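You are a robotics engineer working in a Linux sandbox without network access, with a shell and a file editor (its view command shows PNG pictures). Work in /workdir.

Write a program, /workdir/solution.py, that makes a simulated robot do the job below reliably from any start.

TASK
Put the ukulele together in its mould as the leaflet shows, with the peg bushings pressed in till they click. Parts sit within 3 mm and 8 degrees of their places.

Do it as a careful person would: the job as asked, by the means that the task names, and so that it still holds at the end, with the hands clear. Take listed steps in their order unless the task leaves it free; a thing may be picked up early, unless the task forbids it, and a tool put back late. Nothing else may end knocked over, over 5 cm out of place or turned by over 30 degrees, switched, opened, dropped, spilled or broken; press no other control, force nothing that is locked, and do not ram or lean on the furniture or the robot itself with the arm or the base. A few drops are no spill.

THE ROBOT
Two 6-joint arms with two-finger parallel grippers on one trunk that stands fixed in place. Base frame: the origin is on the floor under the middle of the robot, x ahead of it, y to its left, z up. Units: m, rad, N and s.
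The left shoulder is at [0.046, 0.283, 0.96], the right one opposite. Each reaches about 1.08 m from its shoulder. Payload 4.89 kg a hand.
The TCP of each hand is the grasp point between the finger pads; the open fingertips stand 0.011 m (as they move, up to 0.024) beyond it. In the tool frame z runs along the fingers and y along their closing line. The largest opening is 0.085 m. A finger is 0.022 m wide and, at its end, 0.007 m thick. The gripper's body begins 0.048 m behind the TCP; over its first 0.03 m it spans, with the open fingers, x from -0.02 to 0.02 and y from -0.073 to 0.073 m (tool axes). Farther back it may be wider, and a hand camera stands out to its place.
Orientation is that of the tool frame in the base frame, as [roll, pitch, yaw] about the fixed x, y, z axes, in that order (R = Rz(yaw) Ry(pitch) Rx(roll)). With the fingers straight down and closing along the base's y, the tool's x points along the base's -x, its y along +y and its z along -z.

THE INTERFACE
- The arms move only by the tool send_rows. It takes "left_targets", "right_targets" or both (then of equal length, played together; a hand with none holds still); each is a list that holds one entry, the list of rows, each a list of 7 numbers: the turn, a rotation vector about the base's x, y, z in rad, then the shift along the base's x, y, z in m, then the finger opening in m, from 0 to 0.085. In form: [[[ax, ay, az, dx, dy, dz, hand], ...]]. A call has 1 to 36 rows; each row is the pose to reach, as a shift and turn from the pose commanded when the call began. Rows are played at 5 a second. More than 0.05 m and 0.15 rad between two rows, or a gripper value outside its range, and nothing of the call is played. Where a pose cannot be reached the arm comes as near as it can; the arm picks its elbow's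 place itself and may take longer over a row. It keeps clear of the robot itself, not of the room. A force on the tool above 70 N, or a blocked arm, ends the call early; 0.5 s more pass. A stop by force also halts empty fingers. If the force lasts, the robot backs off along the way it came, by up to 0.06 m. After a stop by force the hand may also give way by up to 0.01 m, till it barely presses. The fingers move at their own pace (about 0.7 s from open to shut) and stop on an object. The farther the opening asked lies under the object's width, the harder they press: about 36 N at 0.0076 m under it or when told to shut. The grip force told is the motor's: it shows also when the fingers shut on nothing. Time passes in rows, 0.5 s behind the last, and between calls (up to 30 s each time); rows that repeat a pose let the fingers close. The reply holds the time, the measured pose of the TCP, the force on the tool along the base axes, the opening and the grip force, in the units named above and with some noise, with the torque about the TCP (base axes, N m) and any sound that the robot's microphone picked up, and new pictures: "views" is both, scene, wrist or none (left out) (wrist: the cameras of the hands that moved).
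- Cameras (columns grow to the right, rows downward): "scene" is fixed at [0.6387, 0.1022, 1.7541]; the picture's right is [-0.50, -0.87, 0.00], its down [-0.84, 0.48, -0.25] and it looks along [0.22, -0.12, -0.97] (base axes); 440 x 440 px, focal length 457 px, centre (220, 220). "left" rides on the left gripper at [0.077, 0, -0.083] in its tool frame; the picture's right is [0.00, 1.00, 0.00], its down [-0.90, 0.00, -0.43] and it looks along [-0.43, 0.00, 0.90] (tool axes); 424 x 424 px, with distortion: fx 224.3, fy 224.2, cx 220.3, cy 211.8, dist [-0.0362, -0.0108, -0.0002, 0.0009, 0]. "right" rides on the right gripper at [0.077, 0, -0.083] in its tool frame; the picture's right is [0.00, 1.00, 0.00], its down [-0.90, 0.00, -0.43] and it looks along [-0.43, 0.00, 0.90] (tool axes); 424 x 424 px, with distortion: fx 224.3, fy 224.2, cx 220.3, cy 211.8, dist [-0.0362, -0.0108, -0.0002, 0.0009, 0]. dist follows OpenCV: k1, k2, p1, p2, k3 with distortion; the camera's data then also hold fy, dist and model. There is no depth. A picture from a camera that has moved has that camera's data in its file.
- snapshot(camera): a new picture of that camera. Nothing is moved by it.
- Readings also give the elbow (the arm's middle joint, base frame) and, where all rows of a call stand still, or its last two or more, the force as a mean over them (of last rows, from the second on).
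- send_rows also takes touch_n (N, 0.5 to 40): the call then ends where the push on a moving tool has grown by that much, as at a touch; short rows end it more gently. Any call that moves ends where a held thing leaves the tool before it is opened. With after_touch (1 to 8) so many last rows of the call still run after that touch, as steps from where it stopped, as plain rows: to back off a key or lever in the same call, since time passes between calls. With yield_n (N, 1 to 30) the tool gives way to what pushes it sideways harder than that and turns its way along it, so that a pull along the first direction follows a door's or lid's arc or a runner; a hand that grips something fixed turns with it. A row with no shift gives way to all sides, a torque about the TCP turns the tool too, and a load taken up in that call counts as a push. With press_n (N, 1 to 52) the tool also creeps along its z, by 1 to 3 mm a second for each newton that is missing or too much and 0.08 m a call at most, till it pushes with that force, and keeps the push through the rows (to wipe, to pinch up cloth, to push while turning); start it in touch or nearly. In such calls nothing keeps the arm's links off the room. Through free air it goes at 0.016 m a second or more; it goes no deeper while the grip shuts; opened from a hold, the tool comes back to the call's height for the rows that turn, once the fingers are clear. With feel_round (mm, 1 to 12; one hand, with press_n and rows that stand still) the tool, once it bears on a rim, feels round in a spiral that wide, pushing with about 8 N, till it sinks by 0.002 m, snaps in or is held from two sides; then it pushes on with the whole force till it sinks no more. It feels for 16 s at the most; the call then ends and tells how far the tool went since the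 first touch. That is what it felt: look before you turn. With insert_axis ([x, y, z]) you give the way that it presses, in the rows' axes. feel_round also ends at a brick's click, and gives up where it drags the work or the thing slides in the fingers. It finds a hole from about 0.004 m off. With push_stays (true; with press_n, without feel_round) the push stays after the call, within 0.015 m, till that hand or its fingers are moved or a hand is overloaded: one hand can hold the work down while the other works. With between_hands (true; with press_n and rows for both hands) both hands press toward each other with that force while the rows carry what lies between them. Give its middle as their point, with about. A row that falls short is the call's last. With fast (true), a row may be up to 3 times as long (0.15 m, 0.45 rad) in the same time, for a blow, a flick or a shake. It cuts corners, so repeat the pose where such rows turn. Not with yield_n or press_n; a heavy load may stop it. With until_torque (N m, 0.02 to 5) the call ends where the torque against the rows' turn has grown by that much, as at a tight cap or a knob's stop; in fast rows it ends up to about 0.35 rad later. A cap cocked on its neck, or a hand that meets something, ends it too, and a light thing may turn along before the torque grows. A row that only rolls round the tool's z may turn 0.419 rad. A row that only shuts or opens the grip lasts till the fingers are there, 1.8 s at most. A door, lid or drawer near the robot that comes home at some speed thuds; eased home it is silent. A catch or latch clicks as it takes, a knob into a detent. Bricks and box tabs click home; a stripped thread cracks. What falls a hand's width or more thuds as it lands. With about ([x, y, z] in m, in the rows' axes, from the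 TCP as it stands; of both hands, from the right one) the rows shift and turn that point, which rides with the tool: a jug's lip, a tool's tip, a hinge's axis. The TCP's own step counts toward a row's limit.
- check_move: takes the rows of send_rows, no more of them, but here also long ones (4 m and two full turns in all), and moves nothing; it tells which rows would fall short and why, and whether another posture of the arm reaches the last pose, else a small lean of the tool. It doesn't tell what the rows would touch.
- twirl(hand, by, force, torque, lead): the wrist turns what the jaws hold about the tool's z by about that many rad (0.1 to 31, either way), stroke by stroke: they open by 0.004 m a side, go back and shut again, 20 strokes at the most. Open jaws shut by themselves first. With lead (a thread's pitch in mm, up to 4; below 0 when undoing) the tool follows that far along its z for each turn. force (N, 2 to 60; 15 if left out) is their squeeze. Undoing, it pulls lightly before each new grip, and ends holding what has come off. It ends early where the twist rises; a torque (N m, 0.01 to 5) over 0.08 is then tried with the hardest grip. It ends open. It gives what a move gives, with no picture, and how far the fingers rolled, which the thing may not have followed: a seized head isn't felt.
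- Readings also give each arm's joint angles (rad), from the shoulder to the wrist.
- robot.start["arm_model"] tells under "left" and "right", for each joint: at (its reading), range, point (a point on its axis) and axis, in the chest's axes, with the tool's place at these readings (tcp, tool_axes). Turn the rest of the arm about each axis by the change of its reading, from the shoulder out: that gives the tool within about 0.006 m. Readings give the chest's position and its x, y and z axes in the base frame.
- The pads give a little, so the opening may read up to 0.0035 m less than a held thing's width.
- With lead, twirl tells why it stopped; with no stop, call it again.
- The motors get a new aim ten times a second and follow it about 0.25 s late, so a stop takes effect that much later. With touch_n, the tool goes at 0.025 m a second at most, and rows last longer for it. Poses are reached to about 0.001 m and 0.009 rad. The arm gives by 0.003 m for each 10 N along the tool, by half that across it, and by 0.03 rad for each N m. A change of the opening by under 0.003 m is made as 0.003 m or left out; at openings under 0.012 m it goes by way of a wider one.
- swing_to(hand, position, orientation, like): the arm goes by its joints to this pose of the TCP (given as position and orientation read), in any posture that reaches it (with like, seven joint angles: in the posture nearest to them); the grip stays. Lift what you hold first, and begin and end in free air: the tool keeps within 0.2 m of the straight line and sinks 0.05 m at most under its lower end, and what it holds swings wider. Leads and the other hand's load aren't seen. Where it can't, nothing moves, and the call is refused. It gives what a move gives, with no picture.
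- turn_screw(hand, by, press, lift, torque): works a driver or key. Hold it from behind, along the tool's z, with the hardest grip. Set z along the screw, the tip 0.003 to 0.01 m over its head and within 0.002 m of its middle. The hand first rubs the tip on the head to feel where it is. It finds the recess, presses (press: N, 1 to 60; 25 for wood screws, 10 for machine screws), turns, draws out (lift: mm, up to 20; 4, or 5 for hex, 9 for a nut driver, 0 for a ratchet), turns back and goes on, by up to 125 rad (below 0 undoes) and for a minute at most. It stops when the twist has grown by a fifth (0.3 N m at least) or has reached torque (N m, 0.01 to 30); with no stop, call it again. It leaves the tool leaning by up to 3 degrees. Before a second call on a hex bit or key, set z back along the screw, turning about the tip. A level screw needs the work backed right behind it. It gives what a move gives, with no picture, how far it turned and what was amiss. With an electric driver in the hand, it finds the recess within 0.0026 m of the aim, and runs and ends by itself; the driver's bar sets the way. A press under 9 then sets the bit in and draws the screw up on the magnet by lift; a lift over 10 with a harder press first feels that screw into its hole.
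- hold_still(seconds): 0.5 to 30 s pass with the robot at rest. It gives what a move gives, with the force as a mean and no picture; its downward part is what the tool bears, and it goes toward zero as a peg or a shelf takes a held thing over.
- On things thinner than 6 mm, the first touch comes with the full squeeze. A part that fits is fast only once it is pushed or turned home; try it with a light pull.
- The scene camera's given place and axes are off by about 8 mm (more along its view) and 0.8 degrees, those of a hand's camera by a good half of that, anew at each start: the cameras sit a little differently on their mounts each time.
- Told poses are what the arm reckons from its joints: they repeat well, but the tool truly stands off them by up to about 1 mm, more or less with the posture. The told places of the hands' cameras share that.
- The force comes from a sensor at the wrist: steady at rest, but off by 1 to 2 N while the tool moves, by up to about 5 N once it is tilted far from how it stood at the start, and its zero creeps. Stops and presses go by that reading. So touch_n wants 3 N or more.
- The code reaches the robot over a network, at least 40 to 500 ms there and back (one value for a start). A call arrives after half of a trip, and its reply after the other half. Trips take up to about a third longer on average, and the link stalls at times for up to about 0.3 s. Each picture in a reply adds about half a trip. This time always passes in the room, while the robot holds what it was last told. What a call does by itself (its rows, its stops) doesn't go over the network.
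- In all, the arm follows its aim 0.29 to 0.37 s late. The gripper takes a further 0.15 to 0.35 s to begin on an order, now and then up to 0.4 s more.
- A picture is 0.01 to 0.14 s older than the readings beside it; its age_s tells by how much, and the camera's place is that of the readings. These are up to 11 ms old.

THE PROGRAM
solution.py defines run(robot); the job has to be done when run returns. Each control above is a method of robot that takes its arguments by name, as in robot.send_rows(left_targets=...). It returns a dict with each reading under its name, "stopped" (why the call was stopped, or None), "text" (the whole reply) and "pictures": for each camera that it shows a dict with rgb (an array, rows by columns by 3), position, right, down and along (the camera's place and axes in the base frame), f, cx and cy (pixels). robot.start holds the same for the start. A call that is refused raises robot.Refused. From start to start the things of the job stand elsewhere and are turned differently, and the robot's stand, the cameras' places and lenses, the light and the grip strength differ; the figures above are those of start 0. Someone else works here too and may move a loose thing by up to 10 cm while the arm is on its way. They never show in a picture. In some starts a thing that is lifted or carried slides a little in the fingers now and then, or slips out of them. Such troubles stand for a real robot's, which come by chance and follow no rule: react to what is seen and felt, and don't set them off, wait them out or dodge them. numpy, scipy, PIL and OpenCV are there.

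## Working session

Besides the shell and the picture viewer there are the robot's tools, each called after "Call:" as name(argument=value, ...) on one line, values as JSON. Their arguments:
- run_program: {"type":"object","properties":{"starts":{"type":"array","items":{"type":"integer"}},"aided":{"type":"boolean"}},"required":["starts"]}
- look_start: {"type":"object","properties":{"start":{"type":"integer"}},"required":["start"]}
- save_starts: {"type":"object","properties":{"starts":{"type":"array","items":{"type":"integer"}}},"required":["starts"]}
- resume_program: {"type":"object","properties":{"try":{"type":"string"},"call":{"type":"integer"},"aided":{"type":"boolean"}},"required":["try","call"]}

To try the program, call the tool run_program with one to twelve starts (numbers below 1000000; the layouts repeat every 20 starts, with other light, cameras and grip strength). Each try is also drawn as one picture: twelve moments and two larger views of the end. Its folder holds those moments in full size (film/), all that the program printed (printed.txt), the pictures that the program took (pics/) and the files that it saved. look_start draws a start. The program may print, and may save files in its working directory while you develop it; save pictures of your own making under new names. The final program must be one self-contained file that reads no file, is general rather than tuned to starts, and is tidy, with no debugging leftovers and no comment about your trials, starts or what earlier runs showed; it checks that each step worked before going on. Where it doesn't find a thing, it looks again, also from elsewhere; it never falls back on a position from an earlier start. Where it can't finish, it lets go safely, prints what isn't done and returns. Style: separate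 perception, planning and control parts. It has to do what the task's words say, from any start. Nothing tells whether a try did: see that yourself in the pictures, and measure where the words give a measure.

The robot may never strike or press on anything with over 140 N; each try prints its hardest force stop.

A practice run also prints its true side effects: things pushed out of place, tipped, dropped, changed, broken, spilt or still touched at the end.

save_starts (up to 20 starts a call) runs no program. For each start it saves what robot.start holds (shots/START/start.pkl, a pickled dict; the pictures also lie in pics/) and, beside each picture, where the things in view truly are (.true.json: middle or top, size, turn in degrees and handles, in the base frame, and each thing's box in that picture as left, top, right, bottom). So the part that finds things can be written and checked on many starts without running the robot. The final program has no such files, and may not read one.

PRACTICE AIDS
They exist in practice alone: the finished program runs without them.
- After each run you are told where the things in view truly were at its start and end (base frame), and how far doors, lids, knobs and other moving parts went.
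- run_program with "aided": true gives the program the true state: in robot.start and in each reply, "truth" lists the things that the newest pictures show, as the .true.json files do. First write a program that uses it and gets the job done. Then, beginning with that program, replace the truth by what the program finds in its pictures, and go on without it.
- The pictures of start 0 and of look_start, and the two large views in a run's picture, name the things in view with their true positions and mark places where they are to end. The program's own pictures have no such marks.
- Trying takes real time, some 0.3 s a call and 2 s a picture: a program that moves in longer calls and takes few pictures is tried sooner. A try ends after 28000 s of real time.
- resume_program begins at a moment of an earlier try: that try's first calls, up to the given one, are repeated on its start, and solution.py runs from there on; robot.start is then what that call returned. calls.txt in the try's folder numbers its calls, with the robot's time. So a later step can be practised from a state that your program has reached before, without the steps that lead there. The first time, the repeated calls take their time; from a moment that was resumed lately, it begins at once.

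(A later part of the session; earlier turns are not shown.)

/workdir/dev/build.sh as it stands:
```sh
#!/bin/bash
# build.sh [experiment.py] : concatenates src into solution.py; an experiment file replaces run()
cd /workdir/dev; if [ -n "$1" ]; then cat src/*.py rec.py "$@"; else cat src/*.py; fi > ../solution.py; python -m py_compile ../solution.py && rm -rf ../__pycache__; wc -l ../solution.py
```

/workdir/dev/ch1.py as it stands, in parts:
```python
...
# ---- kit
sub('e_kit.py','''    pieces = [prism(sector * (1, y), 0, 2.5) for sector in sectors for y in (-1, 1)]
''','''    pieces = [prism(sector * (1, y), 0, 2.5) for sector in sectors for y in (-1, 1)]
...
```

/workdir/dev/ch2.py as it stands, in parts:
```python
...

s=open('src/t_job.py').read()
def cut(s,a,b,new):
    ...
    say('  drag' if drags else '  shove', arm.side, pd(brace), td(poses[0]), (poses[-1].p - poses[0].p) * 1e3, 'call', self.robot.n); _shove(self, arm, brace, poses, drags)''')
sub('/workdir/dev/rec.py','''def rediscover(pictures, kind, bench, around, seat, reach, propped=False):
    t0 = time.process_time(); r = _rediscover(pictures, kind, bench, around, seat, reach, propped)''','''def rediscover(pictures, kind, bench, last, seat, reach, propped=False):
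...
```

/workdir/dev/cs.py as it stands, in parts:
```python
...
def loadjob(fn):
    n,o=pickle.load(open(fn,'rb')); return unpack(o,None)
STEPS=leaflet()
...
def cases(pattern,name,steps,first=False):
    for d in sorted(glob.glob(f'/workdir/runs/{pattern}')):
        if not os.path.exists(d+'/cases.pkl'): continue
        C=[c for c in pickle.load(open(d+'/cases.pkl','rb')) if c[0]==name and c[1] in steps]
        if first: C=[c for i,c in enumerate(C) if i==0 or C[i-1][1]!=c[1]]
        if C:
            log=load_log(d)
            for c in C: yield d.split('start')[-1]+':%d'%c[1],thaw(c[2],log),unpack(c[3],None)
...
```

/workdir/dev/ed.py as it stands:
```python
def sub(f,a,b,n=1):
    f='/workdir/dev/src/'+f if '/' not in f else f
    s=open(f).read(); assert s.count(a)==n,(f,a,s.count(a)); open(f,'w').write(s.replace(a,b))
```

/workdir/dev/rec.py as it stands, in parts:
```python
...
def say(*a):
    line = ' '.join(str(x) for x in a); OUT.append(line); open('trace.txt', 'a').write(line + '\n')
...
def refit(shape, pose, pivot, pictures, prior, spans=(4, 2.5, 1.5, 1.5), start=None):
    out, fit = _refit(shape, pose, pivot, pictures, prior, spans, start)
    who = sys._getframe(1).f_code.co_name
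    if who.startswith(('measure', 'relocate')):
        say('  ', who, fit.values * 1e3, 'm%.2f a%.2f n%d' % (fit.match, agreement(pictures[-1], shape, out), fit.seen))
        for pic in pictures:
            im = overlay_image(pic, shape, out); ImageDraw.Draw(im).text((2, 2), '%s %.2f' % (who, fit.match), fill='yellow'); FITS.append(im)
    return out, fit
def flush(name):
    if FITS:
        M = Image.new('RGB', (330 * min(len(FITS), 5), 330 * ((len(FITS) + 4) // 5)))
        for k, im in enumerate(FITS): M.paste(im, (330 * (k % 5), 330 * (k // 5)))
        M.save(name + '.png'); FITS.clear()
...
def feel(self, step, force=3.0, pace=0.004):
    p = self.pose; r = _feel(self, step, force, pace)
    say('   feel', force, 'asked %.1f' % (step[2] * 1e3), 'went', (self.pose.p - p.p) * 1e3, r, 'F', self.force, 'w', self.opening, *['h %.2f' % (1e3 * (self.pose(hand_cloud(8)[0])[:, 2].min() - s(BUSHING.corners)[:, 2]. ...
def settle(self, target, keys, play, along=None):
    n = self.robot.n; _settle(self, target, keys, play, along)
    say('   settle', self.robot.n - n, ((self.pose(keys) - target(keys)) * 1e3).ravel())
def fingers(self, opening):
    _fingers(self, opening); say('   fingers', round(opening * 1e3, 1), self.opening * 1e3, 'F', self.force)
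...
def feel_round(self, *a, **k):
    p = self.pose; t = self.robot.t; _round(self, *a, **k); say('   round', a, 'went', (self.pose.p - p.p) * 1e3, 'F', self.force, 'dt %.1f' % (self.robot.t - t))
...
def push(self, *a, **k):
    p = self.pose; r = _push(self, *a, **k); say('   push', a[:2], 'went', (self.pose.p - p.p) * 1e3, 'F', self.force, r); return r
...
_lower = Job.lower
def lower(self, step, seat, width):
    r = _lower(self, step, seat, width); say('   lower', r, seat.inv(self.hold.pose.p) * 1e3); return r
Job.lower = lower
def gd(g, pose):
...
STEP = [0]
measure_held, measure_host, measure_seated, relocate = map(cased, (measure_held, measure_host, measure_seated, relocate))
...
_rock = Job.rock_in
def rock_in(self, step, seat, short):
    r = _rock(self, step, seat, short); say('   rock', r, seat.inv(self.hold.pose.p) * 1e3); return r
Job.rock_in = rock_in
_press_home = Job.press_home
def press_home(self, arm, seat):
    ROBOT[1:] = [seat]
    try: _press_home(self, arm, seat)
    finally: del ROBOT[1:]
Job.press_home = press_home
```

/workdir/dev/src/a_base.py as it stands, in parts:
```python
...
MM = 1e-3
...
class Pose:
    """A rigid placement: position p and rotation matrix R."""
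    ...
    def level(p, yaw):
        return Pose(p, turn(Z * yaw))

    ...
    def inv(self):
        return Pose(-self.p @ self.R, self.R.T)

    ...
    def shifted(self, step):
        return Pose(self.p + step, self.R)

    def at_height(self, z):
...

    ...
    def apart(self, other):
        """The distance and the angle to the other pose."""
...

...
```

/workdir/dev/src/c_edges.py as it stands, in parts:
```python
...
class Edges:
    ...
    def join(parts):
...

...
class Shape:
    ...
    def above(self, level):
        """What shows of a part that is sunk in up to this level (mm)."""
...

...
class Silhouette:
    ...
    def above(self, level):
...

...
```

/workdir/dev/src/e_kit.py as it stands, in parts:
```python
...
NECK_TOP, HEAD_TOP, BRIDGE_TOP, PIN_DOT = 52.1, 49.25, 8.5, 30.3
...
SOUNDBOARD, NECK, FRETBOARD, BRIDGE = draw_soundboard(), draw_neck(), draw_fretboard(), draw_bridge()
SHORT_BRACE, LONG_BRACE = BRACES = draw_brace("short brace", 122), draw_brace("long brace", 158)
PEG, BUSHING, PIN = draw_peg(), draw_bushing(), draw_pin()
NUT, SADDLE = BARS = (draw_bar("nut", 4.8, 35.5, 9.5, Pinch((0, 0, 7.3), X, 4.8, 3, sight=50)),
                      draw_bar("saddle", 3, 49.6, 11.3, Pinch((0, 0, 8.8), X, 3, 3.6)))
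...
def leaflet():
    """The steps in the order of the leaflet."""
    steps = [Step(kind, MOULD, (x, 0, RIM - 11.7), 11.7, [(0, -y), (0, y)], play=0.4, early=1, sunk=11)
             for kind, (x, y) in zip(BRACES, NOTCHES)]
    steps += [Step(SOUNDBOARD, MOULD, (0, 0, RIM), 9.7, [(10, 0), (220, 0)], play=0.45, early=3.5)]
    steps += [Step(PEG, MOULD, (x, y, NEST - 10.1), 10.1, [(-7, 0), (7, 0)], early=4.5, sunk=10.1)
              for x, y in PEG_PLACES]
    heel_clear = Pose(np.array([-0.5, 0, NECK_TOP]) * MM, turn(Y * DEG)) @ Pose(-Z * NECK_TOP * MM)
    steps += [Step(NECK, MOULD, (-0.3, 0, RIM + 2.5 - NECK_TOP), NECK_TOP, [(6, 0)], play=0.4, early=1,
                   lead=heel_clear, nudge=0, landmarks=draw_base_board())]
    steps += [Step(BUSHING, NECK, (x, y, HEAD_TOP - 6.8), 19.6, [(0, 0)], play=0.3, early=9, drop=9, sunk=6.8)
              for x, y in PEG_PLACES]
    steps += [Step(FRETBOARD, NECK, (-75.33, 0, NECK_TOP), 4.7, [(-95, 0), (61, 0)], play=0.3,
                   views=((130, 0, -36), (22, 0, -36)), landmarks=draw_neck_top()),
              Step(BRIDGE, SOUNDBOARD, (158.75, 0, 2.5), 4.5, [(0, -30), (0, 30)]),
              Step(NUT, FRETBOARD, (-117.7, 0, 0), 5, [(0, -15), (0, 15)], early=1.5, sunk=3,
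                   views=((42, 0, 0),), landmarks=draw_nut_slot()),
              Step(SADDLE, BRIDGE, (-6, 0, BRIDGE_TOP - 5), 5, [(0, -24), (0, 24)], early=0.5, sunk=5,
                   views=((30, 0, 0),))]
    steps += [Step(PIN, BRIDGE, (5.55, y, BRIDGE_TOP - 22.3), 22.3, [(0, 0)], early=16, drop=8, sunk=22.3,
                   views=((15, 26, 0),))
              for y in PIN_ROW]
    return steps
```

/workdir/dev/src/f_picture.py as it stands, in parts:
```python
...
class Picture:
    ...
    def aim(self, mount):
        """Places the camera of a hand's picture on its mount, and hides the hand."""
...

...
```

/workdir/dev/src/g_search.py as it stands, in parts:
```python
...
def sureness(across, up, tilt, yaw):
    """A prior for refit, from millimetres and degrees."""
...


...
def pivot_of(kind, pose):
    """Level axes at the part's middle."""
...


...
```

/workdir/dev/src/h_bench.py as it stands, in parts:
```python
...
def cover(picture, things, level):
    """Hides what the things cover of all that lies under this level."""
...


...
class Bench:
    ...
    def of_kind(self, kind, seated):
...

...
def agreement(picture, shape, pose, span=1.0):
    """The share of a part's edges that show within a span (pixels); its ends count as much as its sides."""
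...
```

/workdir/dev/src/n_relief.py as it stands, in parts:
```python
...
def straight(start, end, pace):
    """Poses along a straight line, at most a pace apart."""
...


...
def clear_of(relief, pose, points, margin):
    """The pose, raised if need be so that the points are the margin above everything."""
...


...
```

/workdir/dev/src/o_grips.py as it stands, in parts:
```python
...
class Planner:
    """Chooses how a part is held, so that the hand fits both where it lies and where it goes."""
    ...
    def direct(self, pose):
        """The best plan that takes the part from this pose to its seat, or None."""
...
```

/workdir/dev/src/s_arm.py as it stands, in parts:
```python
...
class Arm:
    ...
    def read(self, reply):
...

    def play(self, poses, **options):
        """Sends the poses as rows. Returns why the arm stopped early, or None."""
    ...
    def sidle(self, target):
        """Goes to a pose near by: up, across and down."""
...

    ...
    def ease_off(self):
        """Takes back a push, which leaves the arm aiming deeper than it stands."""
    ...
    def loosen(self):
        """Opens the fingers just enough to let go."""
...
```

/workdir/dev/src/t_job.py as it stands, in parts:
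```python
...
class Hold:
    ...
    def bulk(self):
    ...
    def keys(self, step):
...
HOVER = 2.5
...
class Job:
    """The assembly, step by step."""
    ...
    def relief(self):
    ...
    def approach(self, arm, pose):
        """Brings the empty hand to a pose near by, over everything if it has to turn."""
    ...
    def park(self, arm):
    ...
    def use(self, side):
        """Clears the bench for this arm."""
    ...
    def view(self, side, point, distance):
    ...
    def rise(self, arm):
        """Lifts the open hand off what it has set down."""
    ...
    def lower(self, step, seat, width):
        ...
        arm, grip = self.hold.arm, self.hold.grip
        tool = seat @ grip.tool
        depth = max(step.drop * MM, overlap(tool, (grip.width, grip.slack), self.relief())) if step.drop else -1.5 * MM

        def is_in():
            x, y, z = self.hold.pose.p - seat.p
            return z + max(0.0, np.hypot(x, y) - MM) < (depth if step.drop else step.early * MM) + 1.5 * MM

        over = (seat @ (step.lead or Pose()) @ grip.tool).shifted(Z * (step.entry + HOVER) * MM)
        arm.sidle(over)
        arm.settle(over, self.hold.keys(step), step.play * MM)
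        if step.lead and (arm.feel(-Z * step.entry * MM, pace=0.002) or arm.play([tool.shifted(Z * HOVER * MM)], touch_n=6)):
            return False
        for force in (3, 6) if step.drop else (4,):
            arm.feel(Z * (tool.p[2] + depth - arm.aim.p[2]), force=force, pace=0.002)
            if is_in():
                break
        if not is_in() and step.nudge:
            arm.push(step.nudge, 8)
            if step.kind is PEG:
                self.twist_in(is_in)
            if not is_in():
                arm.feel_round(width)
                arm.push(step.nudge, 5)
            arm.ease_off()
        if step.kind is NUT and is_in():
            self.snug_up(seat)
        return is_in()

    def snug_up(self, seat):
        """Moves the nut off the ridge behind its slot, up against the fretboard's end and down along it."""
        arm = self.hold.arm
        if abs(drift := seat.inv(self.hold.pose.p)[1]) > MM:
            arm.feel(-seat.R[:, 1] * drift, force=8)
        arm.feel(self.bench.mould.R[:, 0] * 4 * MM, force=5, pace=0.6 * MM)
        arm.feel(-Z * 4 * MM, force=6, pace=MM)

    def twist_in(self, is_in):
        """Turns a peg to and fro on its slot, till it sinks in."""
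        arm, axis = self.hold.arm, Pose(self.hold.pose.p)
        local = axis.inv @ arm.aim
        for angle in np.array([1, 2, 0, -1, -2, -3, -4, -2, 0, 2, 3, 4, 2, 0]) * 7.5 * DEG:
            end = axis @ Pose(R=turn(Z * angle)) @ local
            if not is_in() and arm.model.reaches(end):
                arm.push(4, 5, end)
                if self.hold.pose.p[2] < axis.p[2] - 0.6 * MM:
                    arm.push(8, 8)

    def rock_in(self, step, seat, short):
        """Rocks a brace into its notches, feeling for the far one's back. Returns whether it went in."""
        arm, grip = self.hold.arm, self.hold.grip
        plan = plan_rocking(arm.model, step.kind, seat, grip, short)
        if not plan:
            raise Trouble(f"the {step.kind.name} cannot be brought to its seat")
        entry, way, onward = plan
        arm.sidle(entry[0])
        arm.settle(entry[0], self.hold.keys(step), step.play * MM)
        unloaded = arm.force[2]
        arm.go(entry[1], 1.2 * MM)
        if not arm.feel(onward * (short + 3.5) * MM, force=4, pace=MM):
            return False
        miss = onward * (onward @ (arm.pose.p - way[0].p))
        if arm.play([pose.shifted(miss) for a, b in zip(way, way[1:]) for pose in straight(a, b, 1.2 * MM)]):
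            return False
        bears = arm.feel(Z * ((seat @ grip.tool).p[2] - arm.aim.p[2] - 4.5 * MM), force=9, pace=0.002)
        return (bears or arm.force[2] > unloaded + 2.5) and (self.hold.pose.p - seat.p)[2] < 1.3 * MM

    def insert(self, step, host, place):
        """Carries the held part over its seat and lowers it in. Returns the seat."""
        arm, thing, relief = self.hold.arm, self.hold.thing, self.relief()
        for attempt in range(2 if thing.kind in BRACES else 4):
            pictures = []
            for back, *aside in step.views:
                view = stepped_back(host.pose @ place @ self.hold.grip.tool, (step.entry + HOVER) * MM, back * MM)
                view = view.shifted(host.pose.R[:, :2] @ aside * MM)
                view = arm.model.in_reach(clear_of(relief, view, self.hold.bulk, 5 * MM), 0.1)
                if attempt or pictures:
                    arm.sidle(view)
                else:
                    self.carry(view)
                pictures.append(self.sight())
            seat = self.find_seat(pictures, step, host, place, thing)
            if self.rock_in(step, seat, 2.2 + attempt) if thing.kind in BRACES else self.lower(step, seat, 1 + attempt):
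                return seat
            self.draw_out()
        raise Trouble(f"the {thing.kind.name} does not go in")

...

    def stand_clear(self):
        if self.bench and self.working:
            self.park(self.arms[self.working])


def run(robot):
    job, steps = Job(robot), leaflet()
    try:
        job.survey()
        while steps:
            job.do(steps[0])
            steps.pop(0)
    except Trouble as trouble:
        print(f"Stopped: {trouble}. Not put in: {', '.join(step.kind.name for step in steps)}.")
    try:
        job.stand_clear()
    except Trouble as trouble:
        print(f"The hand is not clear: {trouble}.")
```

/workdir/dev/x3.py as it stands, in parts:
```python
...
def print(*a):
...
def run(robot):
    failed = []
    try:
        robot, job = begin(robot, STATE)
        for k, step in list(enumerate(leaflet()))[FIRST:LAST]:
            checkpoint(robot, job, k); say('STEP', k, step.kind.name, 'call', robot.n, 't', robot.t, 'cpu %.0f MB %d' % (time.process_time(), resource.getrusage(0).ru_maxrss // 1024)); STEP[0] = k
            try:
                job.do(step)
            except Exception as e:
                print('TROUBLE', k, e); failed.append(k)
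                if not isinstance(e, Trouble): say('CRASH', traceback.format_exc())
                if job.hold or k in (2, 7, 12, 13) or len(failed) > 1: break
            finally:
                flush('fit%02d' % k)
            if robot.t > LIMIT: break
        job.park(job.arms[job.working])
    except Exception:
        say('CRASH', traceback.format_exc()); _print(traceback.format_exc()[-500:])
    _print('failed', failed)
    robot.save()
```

```bash
cd /workdir/dev; sed -n 298,425p src/o_grips.py; cat tilts.py; cat tl.py
```

```text
            for _, fetch, grip, seat in sorted(pairs, key=lambda pair: pair[0]):
                if hands_apart(fetch, grip) and (meeting := self.meeting(side, fetch, grip)):
                    return Plan(side, grip, seat, fetch, meeting)
        return None

    def meeting(self, side, fetch, grip):
        """A pose for the part low over the bench's front at which both hands reach it from above."""
        left, right = (grip, fetch) if side == "left" else (fetch, grip)
        across = Y * np.sign(left.point[1] - right.point[1])
        up = -unit((fetch.tool.R[:, 2] + grip.tool.R[:, 2]) * (1, 0, 1))
        bulk = np.concatenate([part_cloud(self.kind), *(way.tool(points) for way in (fetch, grip) for points in hand_cloud(24))])
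        for place, yaw in product(self.bench.places((-200, -120, -40), (-205,)), np.array([0, 15, -15, 30, -30]) * DEG):
            pose = clear_of(self.relief, Pose(place, turn(Z * yaw) @ np.array([cross(across, up), across, up])), bulk, 7 * MM)
            if max(strain(self.models[side], pose @ grip.tool, 0.06, 3),
                   strain(self.models[other_side(side)], pose @ fetch.tool, 0.06, 3)) < np.inf:
                return pose
        return None

    @cached_property
    def clearings(self):
        """Frames on the open bench, turned all ways."""
        yaws = np.array([0, 180, 90, 270, *range(30, 360, 90), *range(60, 360, 90)]) * DEG + self.bench.mould.yaw
        places = [free_place(self.bench, self.relief, model) for model in self.models.values()]
        return [Pose.level(place, yaw) for place, yaw in product(places, yaws)]

    @cached_property
    def stops(self):
        """Poses in which the part may be set down on its way: on its stand, across a rail or on the open bench."""
        kind, bench = self.kind, self.bench
        if kind.stand:
            return [bench.homes[kind]] if kind in bench.homes else []
        lies = [R for R in kind.lies if R[2, 2] > -0.5 and (R[2, 2] < 0.5 or kind not in (PEG, PIN))]
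        lies += [turn(X * np.pi / 2)] * (kind is BUSHING)
        rails = [riser.pose @ Pose.level(rail.mean(0) * (1, 1, 2) - 0.02 * Y, yaw * DEG)
                 for riser in bench.of_kind(SOUNDBOARD.stand, False) * (kind in BARS)
                 for rail, yaw in product(riser.kind.pieces[:2], (-90, 90))]
        return [frame @ standing(kind, 0, R) for R, frame in product(lies, rails + self.clearings)]

    def setting(self, side, grip, stop):
        """The cost of setting the part down at a stop. Unless it is to stand there, it may fall a little."""
        tool = stop @ grip.tool
        if not grip.suits(stop) or strain(self.models[side], tool, 0.03, 2) == np.inf:
            return np.inf
        fall = max(0.0, overlap(tool, (grip.width, grip.slack), self.relief))
        return fall / (2 * MM) if fall < (2 * MM if stop.tilt < 0.1 else 12 * MM) else np.inf

    def transfer(self, pose, stop, more=()):
        """The best plan that takes the part from this pose to a stop, or None. It may use more than the usual grips."""
        best, lowest = None, np.inf
        grips = [(grip.cost + grip.pinch.cost + (grip.lean(pose) ** 2 + grip.lean(stop) ** 2) / 0.3, grip)
                 for grips in (*self.grips(pose), more) for grip in grips if grip.suits(stop)]
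        for (cost, grip), side in product(sorted(grips, key=lambda entry: entry[0]), self.models):
            if cost < lowest and self.taking(side, grip, pose) < np.inf:
                if (cost := cost + self.setting(side, grip, stop)) < lowest:
                    best, lowest = Plan(side, grip, stop), cost
        return best

    def onward(self, pose, stages, more=()):
        """The first move of a way to the seat by so many stops, or None."""
        if not stages:
            return self.direct(pose)
        return next((plan for stop in self.stops if stop is not pose and self.onward(stop, stages - 1)
                     and (plan := self.transfer(pose, stop, more))), None)

    def dumps(self):
        """Poses in open places in which the part may be let go: more upright than it is, or about as it lies."""
        kind, here = self.kind, self.thing.pose
        if kind.stand:
            righted = turn(unit(cross(here.R[:, 2], Z)) * min(here.tilt, 13 * DEG)) @ here.R
            frames = [Pose.level(home(kind.middle * (1, 1, 0)), home.yaw - here.yaw) for home in self.stops]
        else:
            righted, frames = laid_flat(kind, here, self.relief).R, self.clearings
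        return ([stop for stop in self.stops if stop.tilt < here.tilt - 1]
                + [frame @ standing(kind, 0, R) for R, frame in product((righted, here.R), frames)])

    def detour(self):
        """A plan that sets the part down on its way; failing that, anyhow in an open place."""
        here = self.thing.pose
        if plan := self.onward(here, 1):
            return plan
        rough = tuple(grip for grip in rough_grips(self.kind, here, self.relief)
                      if any(self.taking(side, grip, here) < np.inf for side in self.models))
        return (self.onward(here, 1, rough) or self.onward(here, 2, rough)
                or next(filter(None, (self.transfer(here, stop, rough) for stop in self.dumps())), None))

    def slides(self):
        """The steps by which the part can be slid, best first: to where it can be taken, and toward open ground."""
        kind, here, relief = self.kind, self.thing.pose, self.relief
        points, ranked = here(part_cloud(kind)), []
        points = points[points[:, 2] > relief.height(points) - 2.5 * MM]
        for angle, length in product(np.arange(0, 360, 15) * DEG + self.bench.mould.yaw, (0.025, 0.045, 0.075)):
            step = heading(angle) * length
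            front = points[self.own.height(points + unit(step) * 6 * MM) < self.bench.floor + 0.5 * MM]
            if not len(front) or relief.clearance(front + np.linspace(0, step, 16)[:, None]) < -2.5 * MM:
                continue
            pose = landing(kind, here.shifted(step), relief)
            if pose and pose(kind.middle)[2] > self.thing.middle[2] - 0.02 and not self.bench.is_cluttered(pose(kind.middle)):
                can_take = any(self.taking(side, grip, pose) < np.inf
                               for grips in self.grips(pose) for grip in grips[::3] for side in self.models)
                low = np.r_[pose(kind.middle)[:2], pose(kind.corners)[:, 2].min() + MM]
                ranked.append((crowding(relief, low) + step[0] + 5 * (not can_take), step))
        return [step for _, step in sorted(ranked, key=lambda entry: entry[0])]

    def sweep(self):
        """A way to slide the part to a better place, or None. After vain tries, other directions come first."""
        if self.kind.pocket and not self.thing.astray:
            return None
        sides = sorted(self.models, key=lambda side: np.linalg.norm(self.models[side].base - self.thing.middle))
        steps = self.slides()[:12]
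        tries = len(self.tried)
        for step, drags, side in product(steps[tries // 2:] + steps[:tries // 2], (False, True), sides):
            for start in finger_ways(self.thing, step, drags):
                poses = [start] + straight(start, start.shifted(step), 0.004)
                if (not self.repeats(start) and self.models[side].reaches(start, poses[-1], start.shifted(Z * 0.03))
                        and all(overlap(pose, (0,), self.relief, room=2) <= 0 for pose in poses[::2] + poses[-1:])):
                    return Sweep(side, poses, drags)
        return None


def hands_apart(fetch, grip):
    """Whether two hands that hold one part stay clear of each other as they come and go."""
    giver, taker = (np.concatenate(hand_cloud(round(way.opening / MM) + 6)) for way in (fetch, grip))
    tree, taker = cKDTree(fetch.tool(giver[::7])), grip.tool(taker)
    if tree.query(taker[::7], distance_upper_bound=0.02)[0].min() < 0.016:
        return False
    return cKDTree(fetch.tool(giver)).query(taker, distance_upper_bound=0.02)[0].min() > 0.016
# tilts.py pattern : last true pose of every part near its seat
import sys,glob,os,pickle,numpy as np
def load(d):
    with open(d+'/log.pkls','rb') as f:
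        while True:
            try: yield pickle.load(f)
            except Exception: return
for d in sorted(glob.glob('/workdir/runs/'+sys.argv[1])):
    if not os.path.exists(d+'/log.pkls'): continue
    last={}
    for k,(m,kw,r) in enumerate(load(d)):
        for t in r.get('truth',[]):
            c=np.array(t['centre'])*1e3
            if 920<c[0]<1000 and 775<c[2]<822 and -200<c[1]<300 and t['name'].split()[-1] in 'brace soundboard neck peg bushing fretboard bridge nut saddle pin'.split():
                key=(t['name'],round(c[0]/8),round(c[1]/12))
                for o in [o for o in last if o[0]==t['name'] and np.linalg.norm(last[o][0][:2]-c[:2])<6]: del last[o]
                last[key]=(c,t['yaw'],t['tilt'],k)
    by={}
    for (n,*_),(c,y,t,k) in last.items(): by.setdefault(n.split()[-1],[]).append('%d'%t+('y%d'%y if n.split()[-1] in('peg',) else ''))
    print(d[-12:],' '.join('%s:%s'%(n,','.join(v)) for n,v in sorted(by.items())))
# tl.py pattern name xmin : timeline of a part's true pose
import sys,glob,os,pickle,numpy as np,re
def load(d):
    with open(d+'/log.pkls','rb') as f:
        while True:
            try: yield pickle.load(f)
            except Exception: return
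for d in sorted(glob.glob('/workdir/runs/'+sys.argv[1])):
    calls=[(int(l.split()[1]),int(l.split('call ')[1].split()[0])) for l in open(d+'/trace.txt') if l.startswith('STEP')]
    out=[];prev=None
    for k,(m,kw,r) in enumerate(load(d)):
        for t in r.get('truth',[]):
            if t['name']==sys.argv[2] and t['centre'][0]>.94:
                v='%d,%d,%d y%d t%d'%(*np.round(np.array(t['centre'])*1e3),t['yaw'],t['tilt'])
                if v!=prev: out.append('[%d/%d] %s'%([s for s,c in calls if c<=k+calls[0][1]*(calls[0][0]>0)][-1],k,v)); prev=v
    print(d[-3:],' '.join(out))
```

```bash
cd /workdir/dev; cat > n9.py <<'E'
exec(open('/workdir/dev/cs.py').read())
for pat in ('047_*','046_*','045_*'):
  for name,(pic,step,seat),res in cases(pat,'measure_seated',[14]):
    shape=NUT.shape.above(step.sunk).on_any_ground
    out=[]
    base=0 if pat.startswith('047') else -0.4
    for s in (0,0.8,1.6,2.4):
        st=seat.shifted(-Y*(s+base)*MM)
        pose=refit(shape,st,pivot_of(NUT,st),[pic],sureness(1.5,.5,.3,2),(4,3,2,1.5,1.5))[0]
        out.append('%.2f@%+.1f'%(agreement(pic,shape,pose),-(pose.p-seat.p)[1]/MM))
    T=[(t['tilt'],round(t['centre'][2]*1e3)) for t in pic.truth if t['name'].endswith('nut')]
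    print(name,' '.join(out),T)
E
python n9.py
```

```text
225:14 0.53@-1.3 0.83@+3.0 0.83@+3.1 0.83@+3.1 [(0, 811)]
225:14 0.79@-2.3 0.90@+2.4 0.90@+2.4 0.90@+2.4 [(0, 811)]
225:14 1.00@+2.2 1.00@+2.2 1.00@+2.2 1.00@+2.2 [(0, 811)]
225:14 1.00@+1.7 0.99@+2.0 0.96@+2.2 0.95@+2.2 [(0, 811)]
226:14 0.52@-1.0 0.77@+2.5 0.77@+2.5 0.77@+2.5 [(0, 811)]
226:14 0.74@+1.7 0.74@+1.7 0.74@+1.7 0.85@+2.2 [(0, 811)]
226:14 1.00@+1.4 1.00@+1.5 1.00@+1.5 1.00@+1.5 [(0, 811)]
226:14 1.00@+1.3 1.00@+1.3 1.00@+1.3 1.00@+1.3 [(0, 811)]
227:14 0.57@-0.7 0.90@+3.4 0.90@+3.4 0.90@+3.4 [(0, 811)]
227:14 0.86@+1.8 0.86@+1.8 0.83@+1.8 0.82@+2.3 [(0, 811)]
227:14 1.00@+2.0 1.00@+2.0 1.00@+2.0 1.00@+2.0 [(0, 811)]
227:14 0.77@+1.3 0.77@+1.3 0.82@+1.8 0.82@+1.8 [(0, 811)]
228:14 0.83@+1.5 0.83@+1.5 0.83@+1.5 0.83@+1.5 [(0, 811)]
229:14 1.00@+0.3 1.00@+0.3 1.00@+0.4 1.00@+0.4 [(0, 811)]
230:14 0.72@+1.0 0.72@+1.0 0.72@+1.0 0.72@+1.0 [(0, 811)]
230:14 0.86@+0.7 0.86@+0.7 0.88@+0.8 0.86@+0.8 [(0, 811)]
230:14 1.00@+0.1 1.00@+0.1 1.00@+0.1 1.00@+0.1 [(0, 811)]
230:14 1.00@-0.3 0.99@-0.2 1.00@-0.1 1.00@+0.0 [(0, 811)]
231:14 1.00@+0.7 1.00@+0.7 1.00@+0.7 1.00@+0.7 [(0, 811)]
232:14 0.61@+0.5 0.61@+0.5 0.59@+0.5 0.59@+0.5 [(0, 811)]
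232:14 0.97@+0.8 0.97@+0.9 0.97@+0.9 0.97@+1.0 [(0, 811)]
232:14 1.00@+0.6 1.00@+0.6 1.00@+0.6 1.00@+0.6 [(0, 811)]
232:14 1.00@+0.1 1.00@+0.1 1.00@+0.2 1.00@+0.2 [(0, 811)]
217:14 0.75@-1.2 0.75@-1.2 0.75@-1.2 0.49@+4.2 [(0, 811)]
219:14 0.54@-0.6 0.54@-0.6 0.65@+2.8 0.79@+2.8 [(27, 812)]
219:14 0.92@-1.4 0.68@+2.0 0.68@+2.0 0.68@+2.0 [(27, 812)]
219:14 0.64@-1.0 0.64@+0.8 1.00@+2.3 1.00@+2.3 [(27, 812)]
219:14 0.64@+0.2 0.74@+1.1 0.77@+1.9 0.77@+1.9 [(27, 812)]
219:14 0.89@-1.4 0.74@+2.0 0.74@+2.0 0.74@+2.0 [(27, 812)]
219:14 0.64@-0.8 0.67@+0.8 1.00@+2.3 1.00@+2.3 [(27, 812)]
219:14 0.66@+1.4 0.66@+1.4 0.66@+1.4 0.66@+1.4 [(27, 812)]
219:14 0.42@+0.9 0.42@+0.9 0.42@+0.9 0.42@+0.9 [(0, 811)]
219:14 0.59@-0.3 0.59@-0.3 0.59@-0.3 0.58@-0.2 [(0, 811)]
219:14 0.46@-0.1 0.47@-0.1 0.80@-0.1 0.49@-0.0 [(0, 811)]
219:14 0.59@+0.0 0.59@+0.0 0.59@+0.0 0.62@+0.1 [(0, 811)]
219:14 0.62@-0.5 0.62@-0.5 0.62@-0.5 0.65@+3.1 [(29, 812)]
219:14 0.92@-1.3 0.92@-1.2 0.75@+2.2 0.75@+2.2 [(29, 812)]
219:14 0.59@-1.3 0.75@-0.8 1.00@+2.7 1.00@+2.7 [(29, 812)]
219:14 0.64@+0.2 0.64@+0.2 0.76@+1.9 0.67@+1.9 [(29, 812)]
220:14 0.67@+0.1 0.67@+0.1 0.67@+0.1 0.67@+0.1 [(0, 811)]
220:14 0.74@+0.4 0.74@+0.5 0.88@+0.8 0.86@+0.9 [(0, 811)]
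220:14 1.00@+0.1 1.00@+0.1 1.00@+0.1 1.00@+0.1 [(0, 811)]
220:14 0.97@-0.2 1.00@-0.0 0.99@+0.3 0.97@+0.3 [(0, 811)]
221:14 0.97@+0.1 0.97@+0.1 0.97@+0.1 0.97@+0.1 [(0, 811)]
222:14 0.63@-0.8 0.64@-0.8 0.62@+2.9 0.51@+2.9 [(33, 812)]
222:14 0.86@-1.9 0.61@+1.7 0.61@+1.7 0.61@+1.7 [(33, 812)]
222:14 0.72@-1.7 0.85@+2.3 0.85@+2.3 0.85@+2.3 [(33, 812)]
222:14 0.74@-0.6 0.76@+1.5 0.76@+1.5 0.76@+1.5 [(33, 812)]Traceback (most recent call last):
  File "/workdir/dev/n9.py", line 3, in <module>
    for name,(pic,step,seat),res in cases(pat,'measure_seated',[14]):
                                    ~~~~~^^^^^^^^^^^^^^^^^^^^^^^^^^^
  File "<string>", line 24, in cases
EOFError: Ran out of input
```

```bash
cd /workdir/dev; cat > e1.py <<'E'
import sys; sys.path.insert(0,'/workdir/dev')
from ed import sub
sub('t_job.py','''        if step.kind is NUT and is_in():
            self.snug_up(seat)
        return is_in()

    def snug_up(self, seat):
        """Moves the nut off the ridge behind its slot, up against the fretboard's end and down along it."""
        arm = self.hold.arm
        if abs(drift := seat.inv(self.hold.pose.p)[1]) > MM:
            arm.feel(-seat.R[:, 1] * drift, force=8)
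        arm.feel(self.bench.mould.R[:, 0] * 4 * MM, force=5, pace=0.6 * MM)
        arm.feel(-Z * 4 * MM, force=6, pace=MM)
''','''        return is_in()

    def snug_in(self, step, seat, attempt):
        """Lowers the nut short of the fretboard's end, moves it off the ridge up to that end, and down along it."""
        arm, onward = self.hold.arm, self.bench.mould.R[:, 0]
        if not self.lower(step, seat.shifted(-onward * 0.8 * MM), attempt):
            return False
        if abs(drift := seat.inv(self.hold.pose.p)[1]) > MM:
            arm.feel(-seat.R[:, 1] * drift, force=8)
        arm.feel(onward * 4 * MM, force=5, pace=0.6 * MM)
        arm.feel(-Z * 4 * MM, force=6, pace=MM)
        return self.height_over(seat) < 3

    def slot_in(self, step, seat, attempt):
        """Presses the saddle into its slot, and shuffles it lengthwise till both its ends have sunk."""
        arm = self.hold.arm
        self.poise(step, seat)
        arm.feel(-Z * (step.entry + HOVER + 1.5) * MM, force=4, pace=0.002)
        first = self.height_over(seat)
        if first < 1.2:
            return True
        arm.push(step.nudge, 8)
        if self.height_over(seat) > np.clip(first - 1.2, 2.5, 3.8):
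            arm.feel_round(1 + attempt)
            arm.push(step.nudge, 5)
        middle = arm.aim
        for offset in (1.3, -1.3, 2.6, -2.6, 0):
            if self.height_over(seat) > min(first - 3.75, 2.4):
                arm.push(step.nudge, 6, middle.shifted(seat.R[:, 1] * offset * MM))
        arm.ease_off()
        return self.height_over(seat) < 2.4
''')
sub('t_job.py','''    def lower(self, step, seat, width):
        """Lowers''','''    def height_over(self, seat):
        """How many millimetres the held part is above its seat."""
        return (self.hold.pose.p - seat.p)[2] / MM

    def poise(self, step, seat):
        """Brings the held part squarely over its seat."""
        over = (seat @ (step.lead or Pose()) @ self.hold.grip.tool).shifted(Z * (step.entry + HOVER) * MM)
        self.hold.arm.sidle(over)
        self.hold.arm.settle(over, self.hold.keys(step), step.play * MM)

    def lower(self, step, seat, attempt):
        """Lowers''')
sub('t_job.py','''        over = (seat @ (step.lead or Pose()) @ grip.tool).shifted(Z * (step.entry + HOVER) * MM)
        arm.sidle(over)
        arm.settle(over, self.hold.keys(step), step.play * MM)
        if step.lead''','''        self.poise(step, seat)
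        if step.lead''')
sub('t_job.py','''                arm.feel_round(width)
''','''                arm.feel_round(1 + attempt)
''')
sub('t_job.py','''    def rock_in(self, step, seat, short):
        """Rocks a brace into its notches, feeling for the far one's back. Returns whether it went in."""
        arm, grip = self.hold.arm, self.hold.grip
''','''    def rock_in(self, step, seat, attempt):
        """Rocks a brace into its notches, feeling for the far one's back. Returns whether it went in."""
        arm, grip, short = self.hold.arm, self.hold.grip, 2.2 + attempt
''')
sub('t_job.py','''and (self.hold.pose.p - seat.p)[2] < 1.3 * MM''','''and self.height_over(seat) < 1.3''')
sub('t_job.py','''        for attempt in range(2 if thing.kind in BRACES else 4):
''','''        ways = {SHORT_BRACE: self.rock_in, LONG_BRACE: self.rock_in, NUT: self.snug_in, SADDLE: self.slot_in}
        for attempt in range(2 if thing.kind in BRACES else 4):
''')
sub('t_job.py','''            if self.rock_in(step, seat, 2.2 + attempt) if thing.kind in BRACES else self.lower(step, seat, 1 + attempt):
''','''            if ways.get(thing.kind, self.lower)(step, seat, attempt):
''')
sub('e_kit.py','(-117.7, 0, 0)','(-116.9, 0, 0)')
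sub('t_job.py','''    def stand_clear(self):''','''    def true_up(self):
        """Work on the bridge drags the soundboard about in its play. It is slid back by the bridge."""
        bench, steps = self.bench, {step.kind: step for step in leaflet()}
        bridge = bench.of_kind(BRIDGE, True)[0]
        plan = Planner(bench, self.models, bridge, steps[BRIDGE], bench.mould @ steps[SOUNDBOARD].seat).direct(bridge.pose)
        for _ in range(3 if plan else 0):
            arm, goal = self.use(plan.side), plan.goal
            arm.asked = plan.grip.opening
            picture = self.view(plan.side, bridge.middle, 0.13)
            cover(picture, [thing for thing in bench.things if thing is not bridge], goal.p[2] + BRIDGE_TOP * MM)
            found = measure_host([picture], BRIDGE.shape.on_any_ground, goal, goal.p)
            bridge.pose = Pose.level(found.p, found.yaw).at_height(goal.p[2])
            if bridge.pose.apart(goal)[0] < 1.2 * MM:
                return
            start, end = ((pose @ plan.grip.tool).shifted(Z * MM) for pose in (bridge.pose, goal))
            self.approach(arm, clear_of(self.relief(), start, arm.bulk(), 5 * MM))
            if not arm.feel(start.p - arm.aim.p, force=4):
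                arm.fingers(0)
                arm.play(straight(arm.aim, end, MM) + [end], touch_n=15)
                arm.loosen()
            self.rise(arm)

    def stand_clear(self):''')
sub('t_job.py','''            steps.pop(0)
    except Trouble as trouble:
        print(f"Stopped: {trouble}. Not put in: {', '.join(step.kind.name for step in steps)}.")
''','''            steps.pop(0)
        job.true_up()
    except Trouble as trouble:
        print(f"Stopped: {trouble}. Not put in: {', '.join(step.kind.name for step in steps) or 'nothing'}.")
''')
sub('/workdir/dev/x3.py','''        job.park(job.arms[job.working])
''','''        if LAST == 20 and not failed:
            say('STEP', 20, 'trueup', 'call', robot.n, 't', robot.t); STEP[0] = 20; job.true_up(); flush('fit20')
        job.park(job.arms[job.working])
''')
sub('/workdir/dev/rec.py','''Job.rock_in = rock_in
''','''Job.rock_in = rock_in
_slot = Job.slot_in
def slot_in(self, step, seat, short):
    r = _slot(self, step, seat, short); say('   lower', r, seat.inv(self.hold.pose.p) * 1e3); return r
Job.slot_in = slot_in
''')
E
python e1.py; cat ed.py; cat tk.py | head -20; grep -n "def straight" -A12 src/*.py; grep -n "def vantage" -A22 src/*.py; grep -n "def clear_of" -A14 src/*.py
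```

```text
def sub(f,a,b,n=1):
    f='/workdir/dev/src/'+f if '/' not in f else f
    s=open(f).read(); assert s.count(a)==n,(f,a,s.count(a)); open(f,'w').write(s.replace(a,b))
# dev toolkit
import sys,os,pickle,glob
for f in sorted(glob.glob('/workdir/dev/src/*.py')): exec(compile(open(f).read(),f,'exec'))
from PIL import Image,ImageDraw
np.set_printoptions(suppress=True,linewidth=200,precision=2)
def told(pic):
    u,_,v=np.linalg.svd(np.array([pic['right'],pic['down'],pic['along']]).T); return Pose(pic['position'],u@v)
def overlay(pic,items,scale=4,pad=15,size=None,gamma=.8):
    """items: (shape, placed in camera frame)"""
    A=[]
    for shape,placed in items:
        e=shape(placed.inv.p); e=e.only(pic.shows(pic.pixels(placed(e.point))))
        if len(e.point)==0: continue
        at,n=pic.normals(e,placed); off,w=pic.find_edges(at,n,e.tint,1.5); A.append((at,(abs(off)<.8)&(w>.2)))
    at=np.concatenate([a for a,_ in A]) if A else np.array([[0,0],[423,423.]]); ok=np.concatenate([a for _,a in A]) if A else np.zeros(2,bool)
    lo=np.maximum(at.min(0)-pad,0).astype(int); hi=np.minimum(at.max(0)+pad,pic.rgb.shape[0]).astype(int)
    if size: scale=size/(hi-lo).max()
    im=Image.fromarray((255*(pic.rgb/255)**gamma).astype(np.uint8)).crop((*lo,*hi)); im=im.resize((int(im.width*scale),int(im.height*scale)),Image.BICUBIC); d=ImageDraw.Draw(im)
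    for p,o in zip((at-lo+.5)*scale,ok): d.ellipse([p[0]-1,p[1]-1,p[0]+1,p[1]+1],fill=(0,255,255) if o else (255,0,255))
    return im
src/n_relief.py:29:def straight(start, end, pace):
src/n_relief.py-30-    """Poses along a straight line, at most a pace apart."""
src/n_relief.py-31-    distance, angle = start.apart(end)
src/n_relief.py-32-    count = int(max(distance / pace, angle / 0.12)) + 1
src/n_relief.py-33-    return [start.toward(end, k / count) for k in range(1, count + 1)]
src/n_relief.py-34-
src/n_relief.py-35-
src/n_relief.py-36-def paced(poses, pace):
src/n_relief.py-37-    """Evenly spread poses along the way through the given ones, at most a pace apart."""
src/n_relief.py-38-    steps = np.array([a.apart(b) for a, b in zip(poses, poses[1:])]) / (pace, 0.1)
src/n_relief.py-39-    marks = np.r_[0, np.cumsum(steps.max(1) + 1e-6)]
src/n_relief.py-40-    places = np.interp(np.linspace(0, marks[-1], int(marks[-1]) + 2)[1:-1], marks, np.arange(len(poses)))
src/n_relief.py-41-    return [poses[int(place)].toward(poses[int(place) + 1], place % 1) for place in places] + poses[-1:]
src/m_kinematics.py:94:def vantage(model, target, distance, swing=-22 * DEG):
src/m_kinematics.py-95-    """A tool pose in reach that looks at the target as steeply as may be.
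src/m_kinematics.py-96-
src/m_kinematics.py-97-    The tool is swung out of the arm's plane, since the wrist's spin ends in that plane.
src/m_kinematics.py-98-    """
src/m_kinematics.py-99-    for lean in np.arange(10, 62, 3) * DEG:
src/m_kinematics.py-100-        pose = looking(target, distance, leaning(bearing(target - model.base) + swing, lean))
src/m_kinematics.py-101-        if model.reaches(pose):
src/m_kinematics.py-102-            break
src/m_kinematics.py-103-    return model.in_reach(pose)
src/n_relief.py:44:def clear_of(relief, pose, points, margin):
src/n_relief.py-45-    """The pose, raised if need be so that the points are the margin above everything."""
src/n_relief.py-46-    return pose.shifted(Z * max(0.0, margin - relief.clearance(pose(points), 4)))
src/n_relief.py-47-
src/n_relief.py-48-
src/n_relief.py-49-def high_route(model, relief, start, end, points):
src/n_relief.py-50-    """A quick route that rises enough for the points, given in the tool frame, to pass well over everything."""
src/n_relief.py-51-    def raised(pose, level):
src/n_relief.py-52-        return model.in_reach(pose.shifted(Z * max(0.0, level - pose(points)[:, 2].min())))
src/n_relief.py-53-
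src/n_relief.py-54-    for level in relief.heights.min() + np.arange(0.0, 0.26, 0.025):
src/n_relief.py-55-        first, last = raised(start, level), raised(end, level)
src/n_relief.py-56-        across = model.route(first, last)
src/n_relief.py-57-        checked = [first] + across
src/n_relief.py-58-        checked += [a.toward(b, 0.5) for a, b in zip(checked, across)]
```

```bash
cd /workdir/dev; cat > u1.py <<'E'
exec(open('/workdir/dev/cs.py').read())
import time
for fn in sorted(glob.glob('/workdir/runs/047_*/state19.pkl')):
    job=loadjob(fn); bench=job.bench; steps={s.kind:s for s in STEPS}
    bridge=bench.of_kind(BRIDGE,True)[0]
    pin=bench.of_kind(PIN,False)[0]; pin.pose=bridge.pose@STEPS[19].seat; pin.seated=True
    t=time.time()
    plan=Planner(bench,job.models,bridge,steps[BRIDGE],bench.mould@steps[SOUNDBOARD].seat).direct(bridge.pose)
    print(fn[-15:-12],plan and (plan.side,gd(plan.grip,bridge.pose),(plan.goal.p*1e3).round(1),((bridge.pose.p-plan.goal.p)*1e3).round(1)),'%.1f s'%(time.time()-t))
E
python u1.py; ./build.sh x3.py
```

```text
225 ('right', 'A [0 0] w24 lean30 az0', array([ 959.7, -163. ,  807.5]), array([ 0.4,  1.4, -0.6])) 0.8 s
226 ('right', 'A [0 0] w24 lean26 az0', array([ 959.4, -162.8,  807.5]), array([-0.4,  1.1, -0.7])) 0.1 s
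227 ('right', 'A [0 0] w70 lean30 az90', array([ 959.5, -163.2,  806. ]), array([ 0.6, -0.3, -1. ])) 0.1 s
228 ('right', 'A [0 0] w24 lean26 az-0', array([ 959.1, -162.7,  806.6]), array([ 0.8,  0.2, -0.1])) 0.1 s
229 ('right', 'A [0 0] w24 lean26 az0', array([ 960.4, -163.7,  807.6]), array([ 0.3,  0.2, -1. ])) 0.0 s
230 ('right', 'A [0 0] w24 lean26 az1', array([ 959.4, -161.5,  807.1]), array([ 0.3,  1.3, -0.2])) 0.1 s
231 ('right', 'A [0 0] w24 lean26 az-0', array([ 959.7, -162.4,  806.3]), array([ 1.4,  0.5, -0.2])) 0.1 s
232 ('right', 'A [0 0] w24 lean26 az1', array([ 960.1, -163.8,  806.7]), array([-0.2,  1.2, -0.7])) 0.1 s
3271 ../solution.py
```

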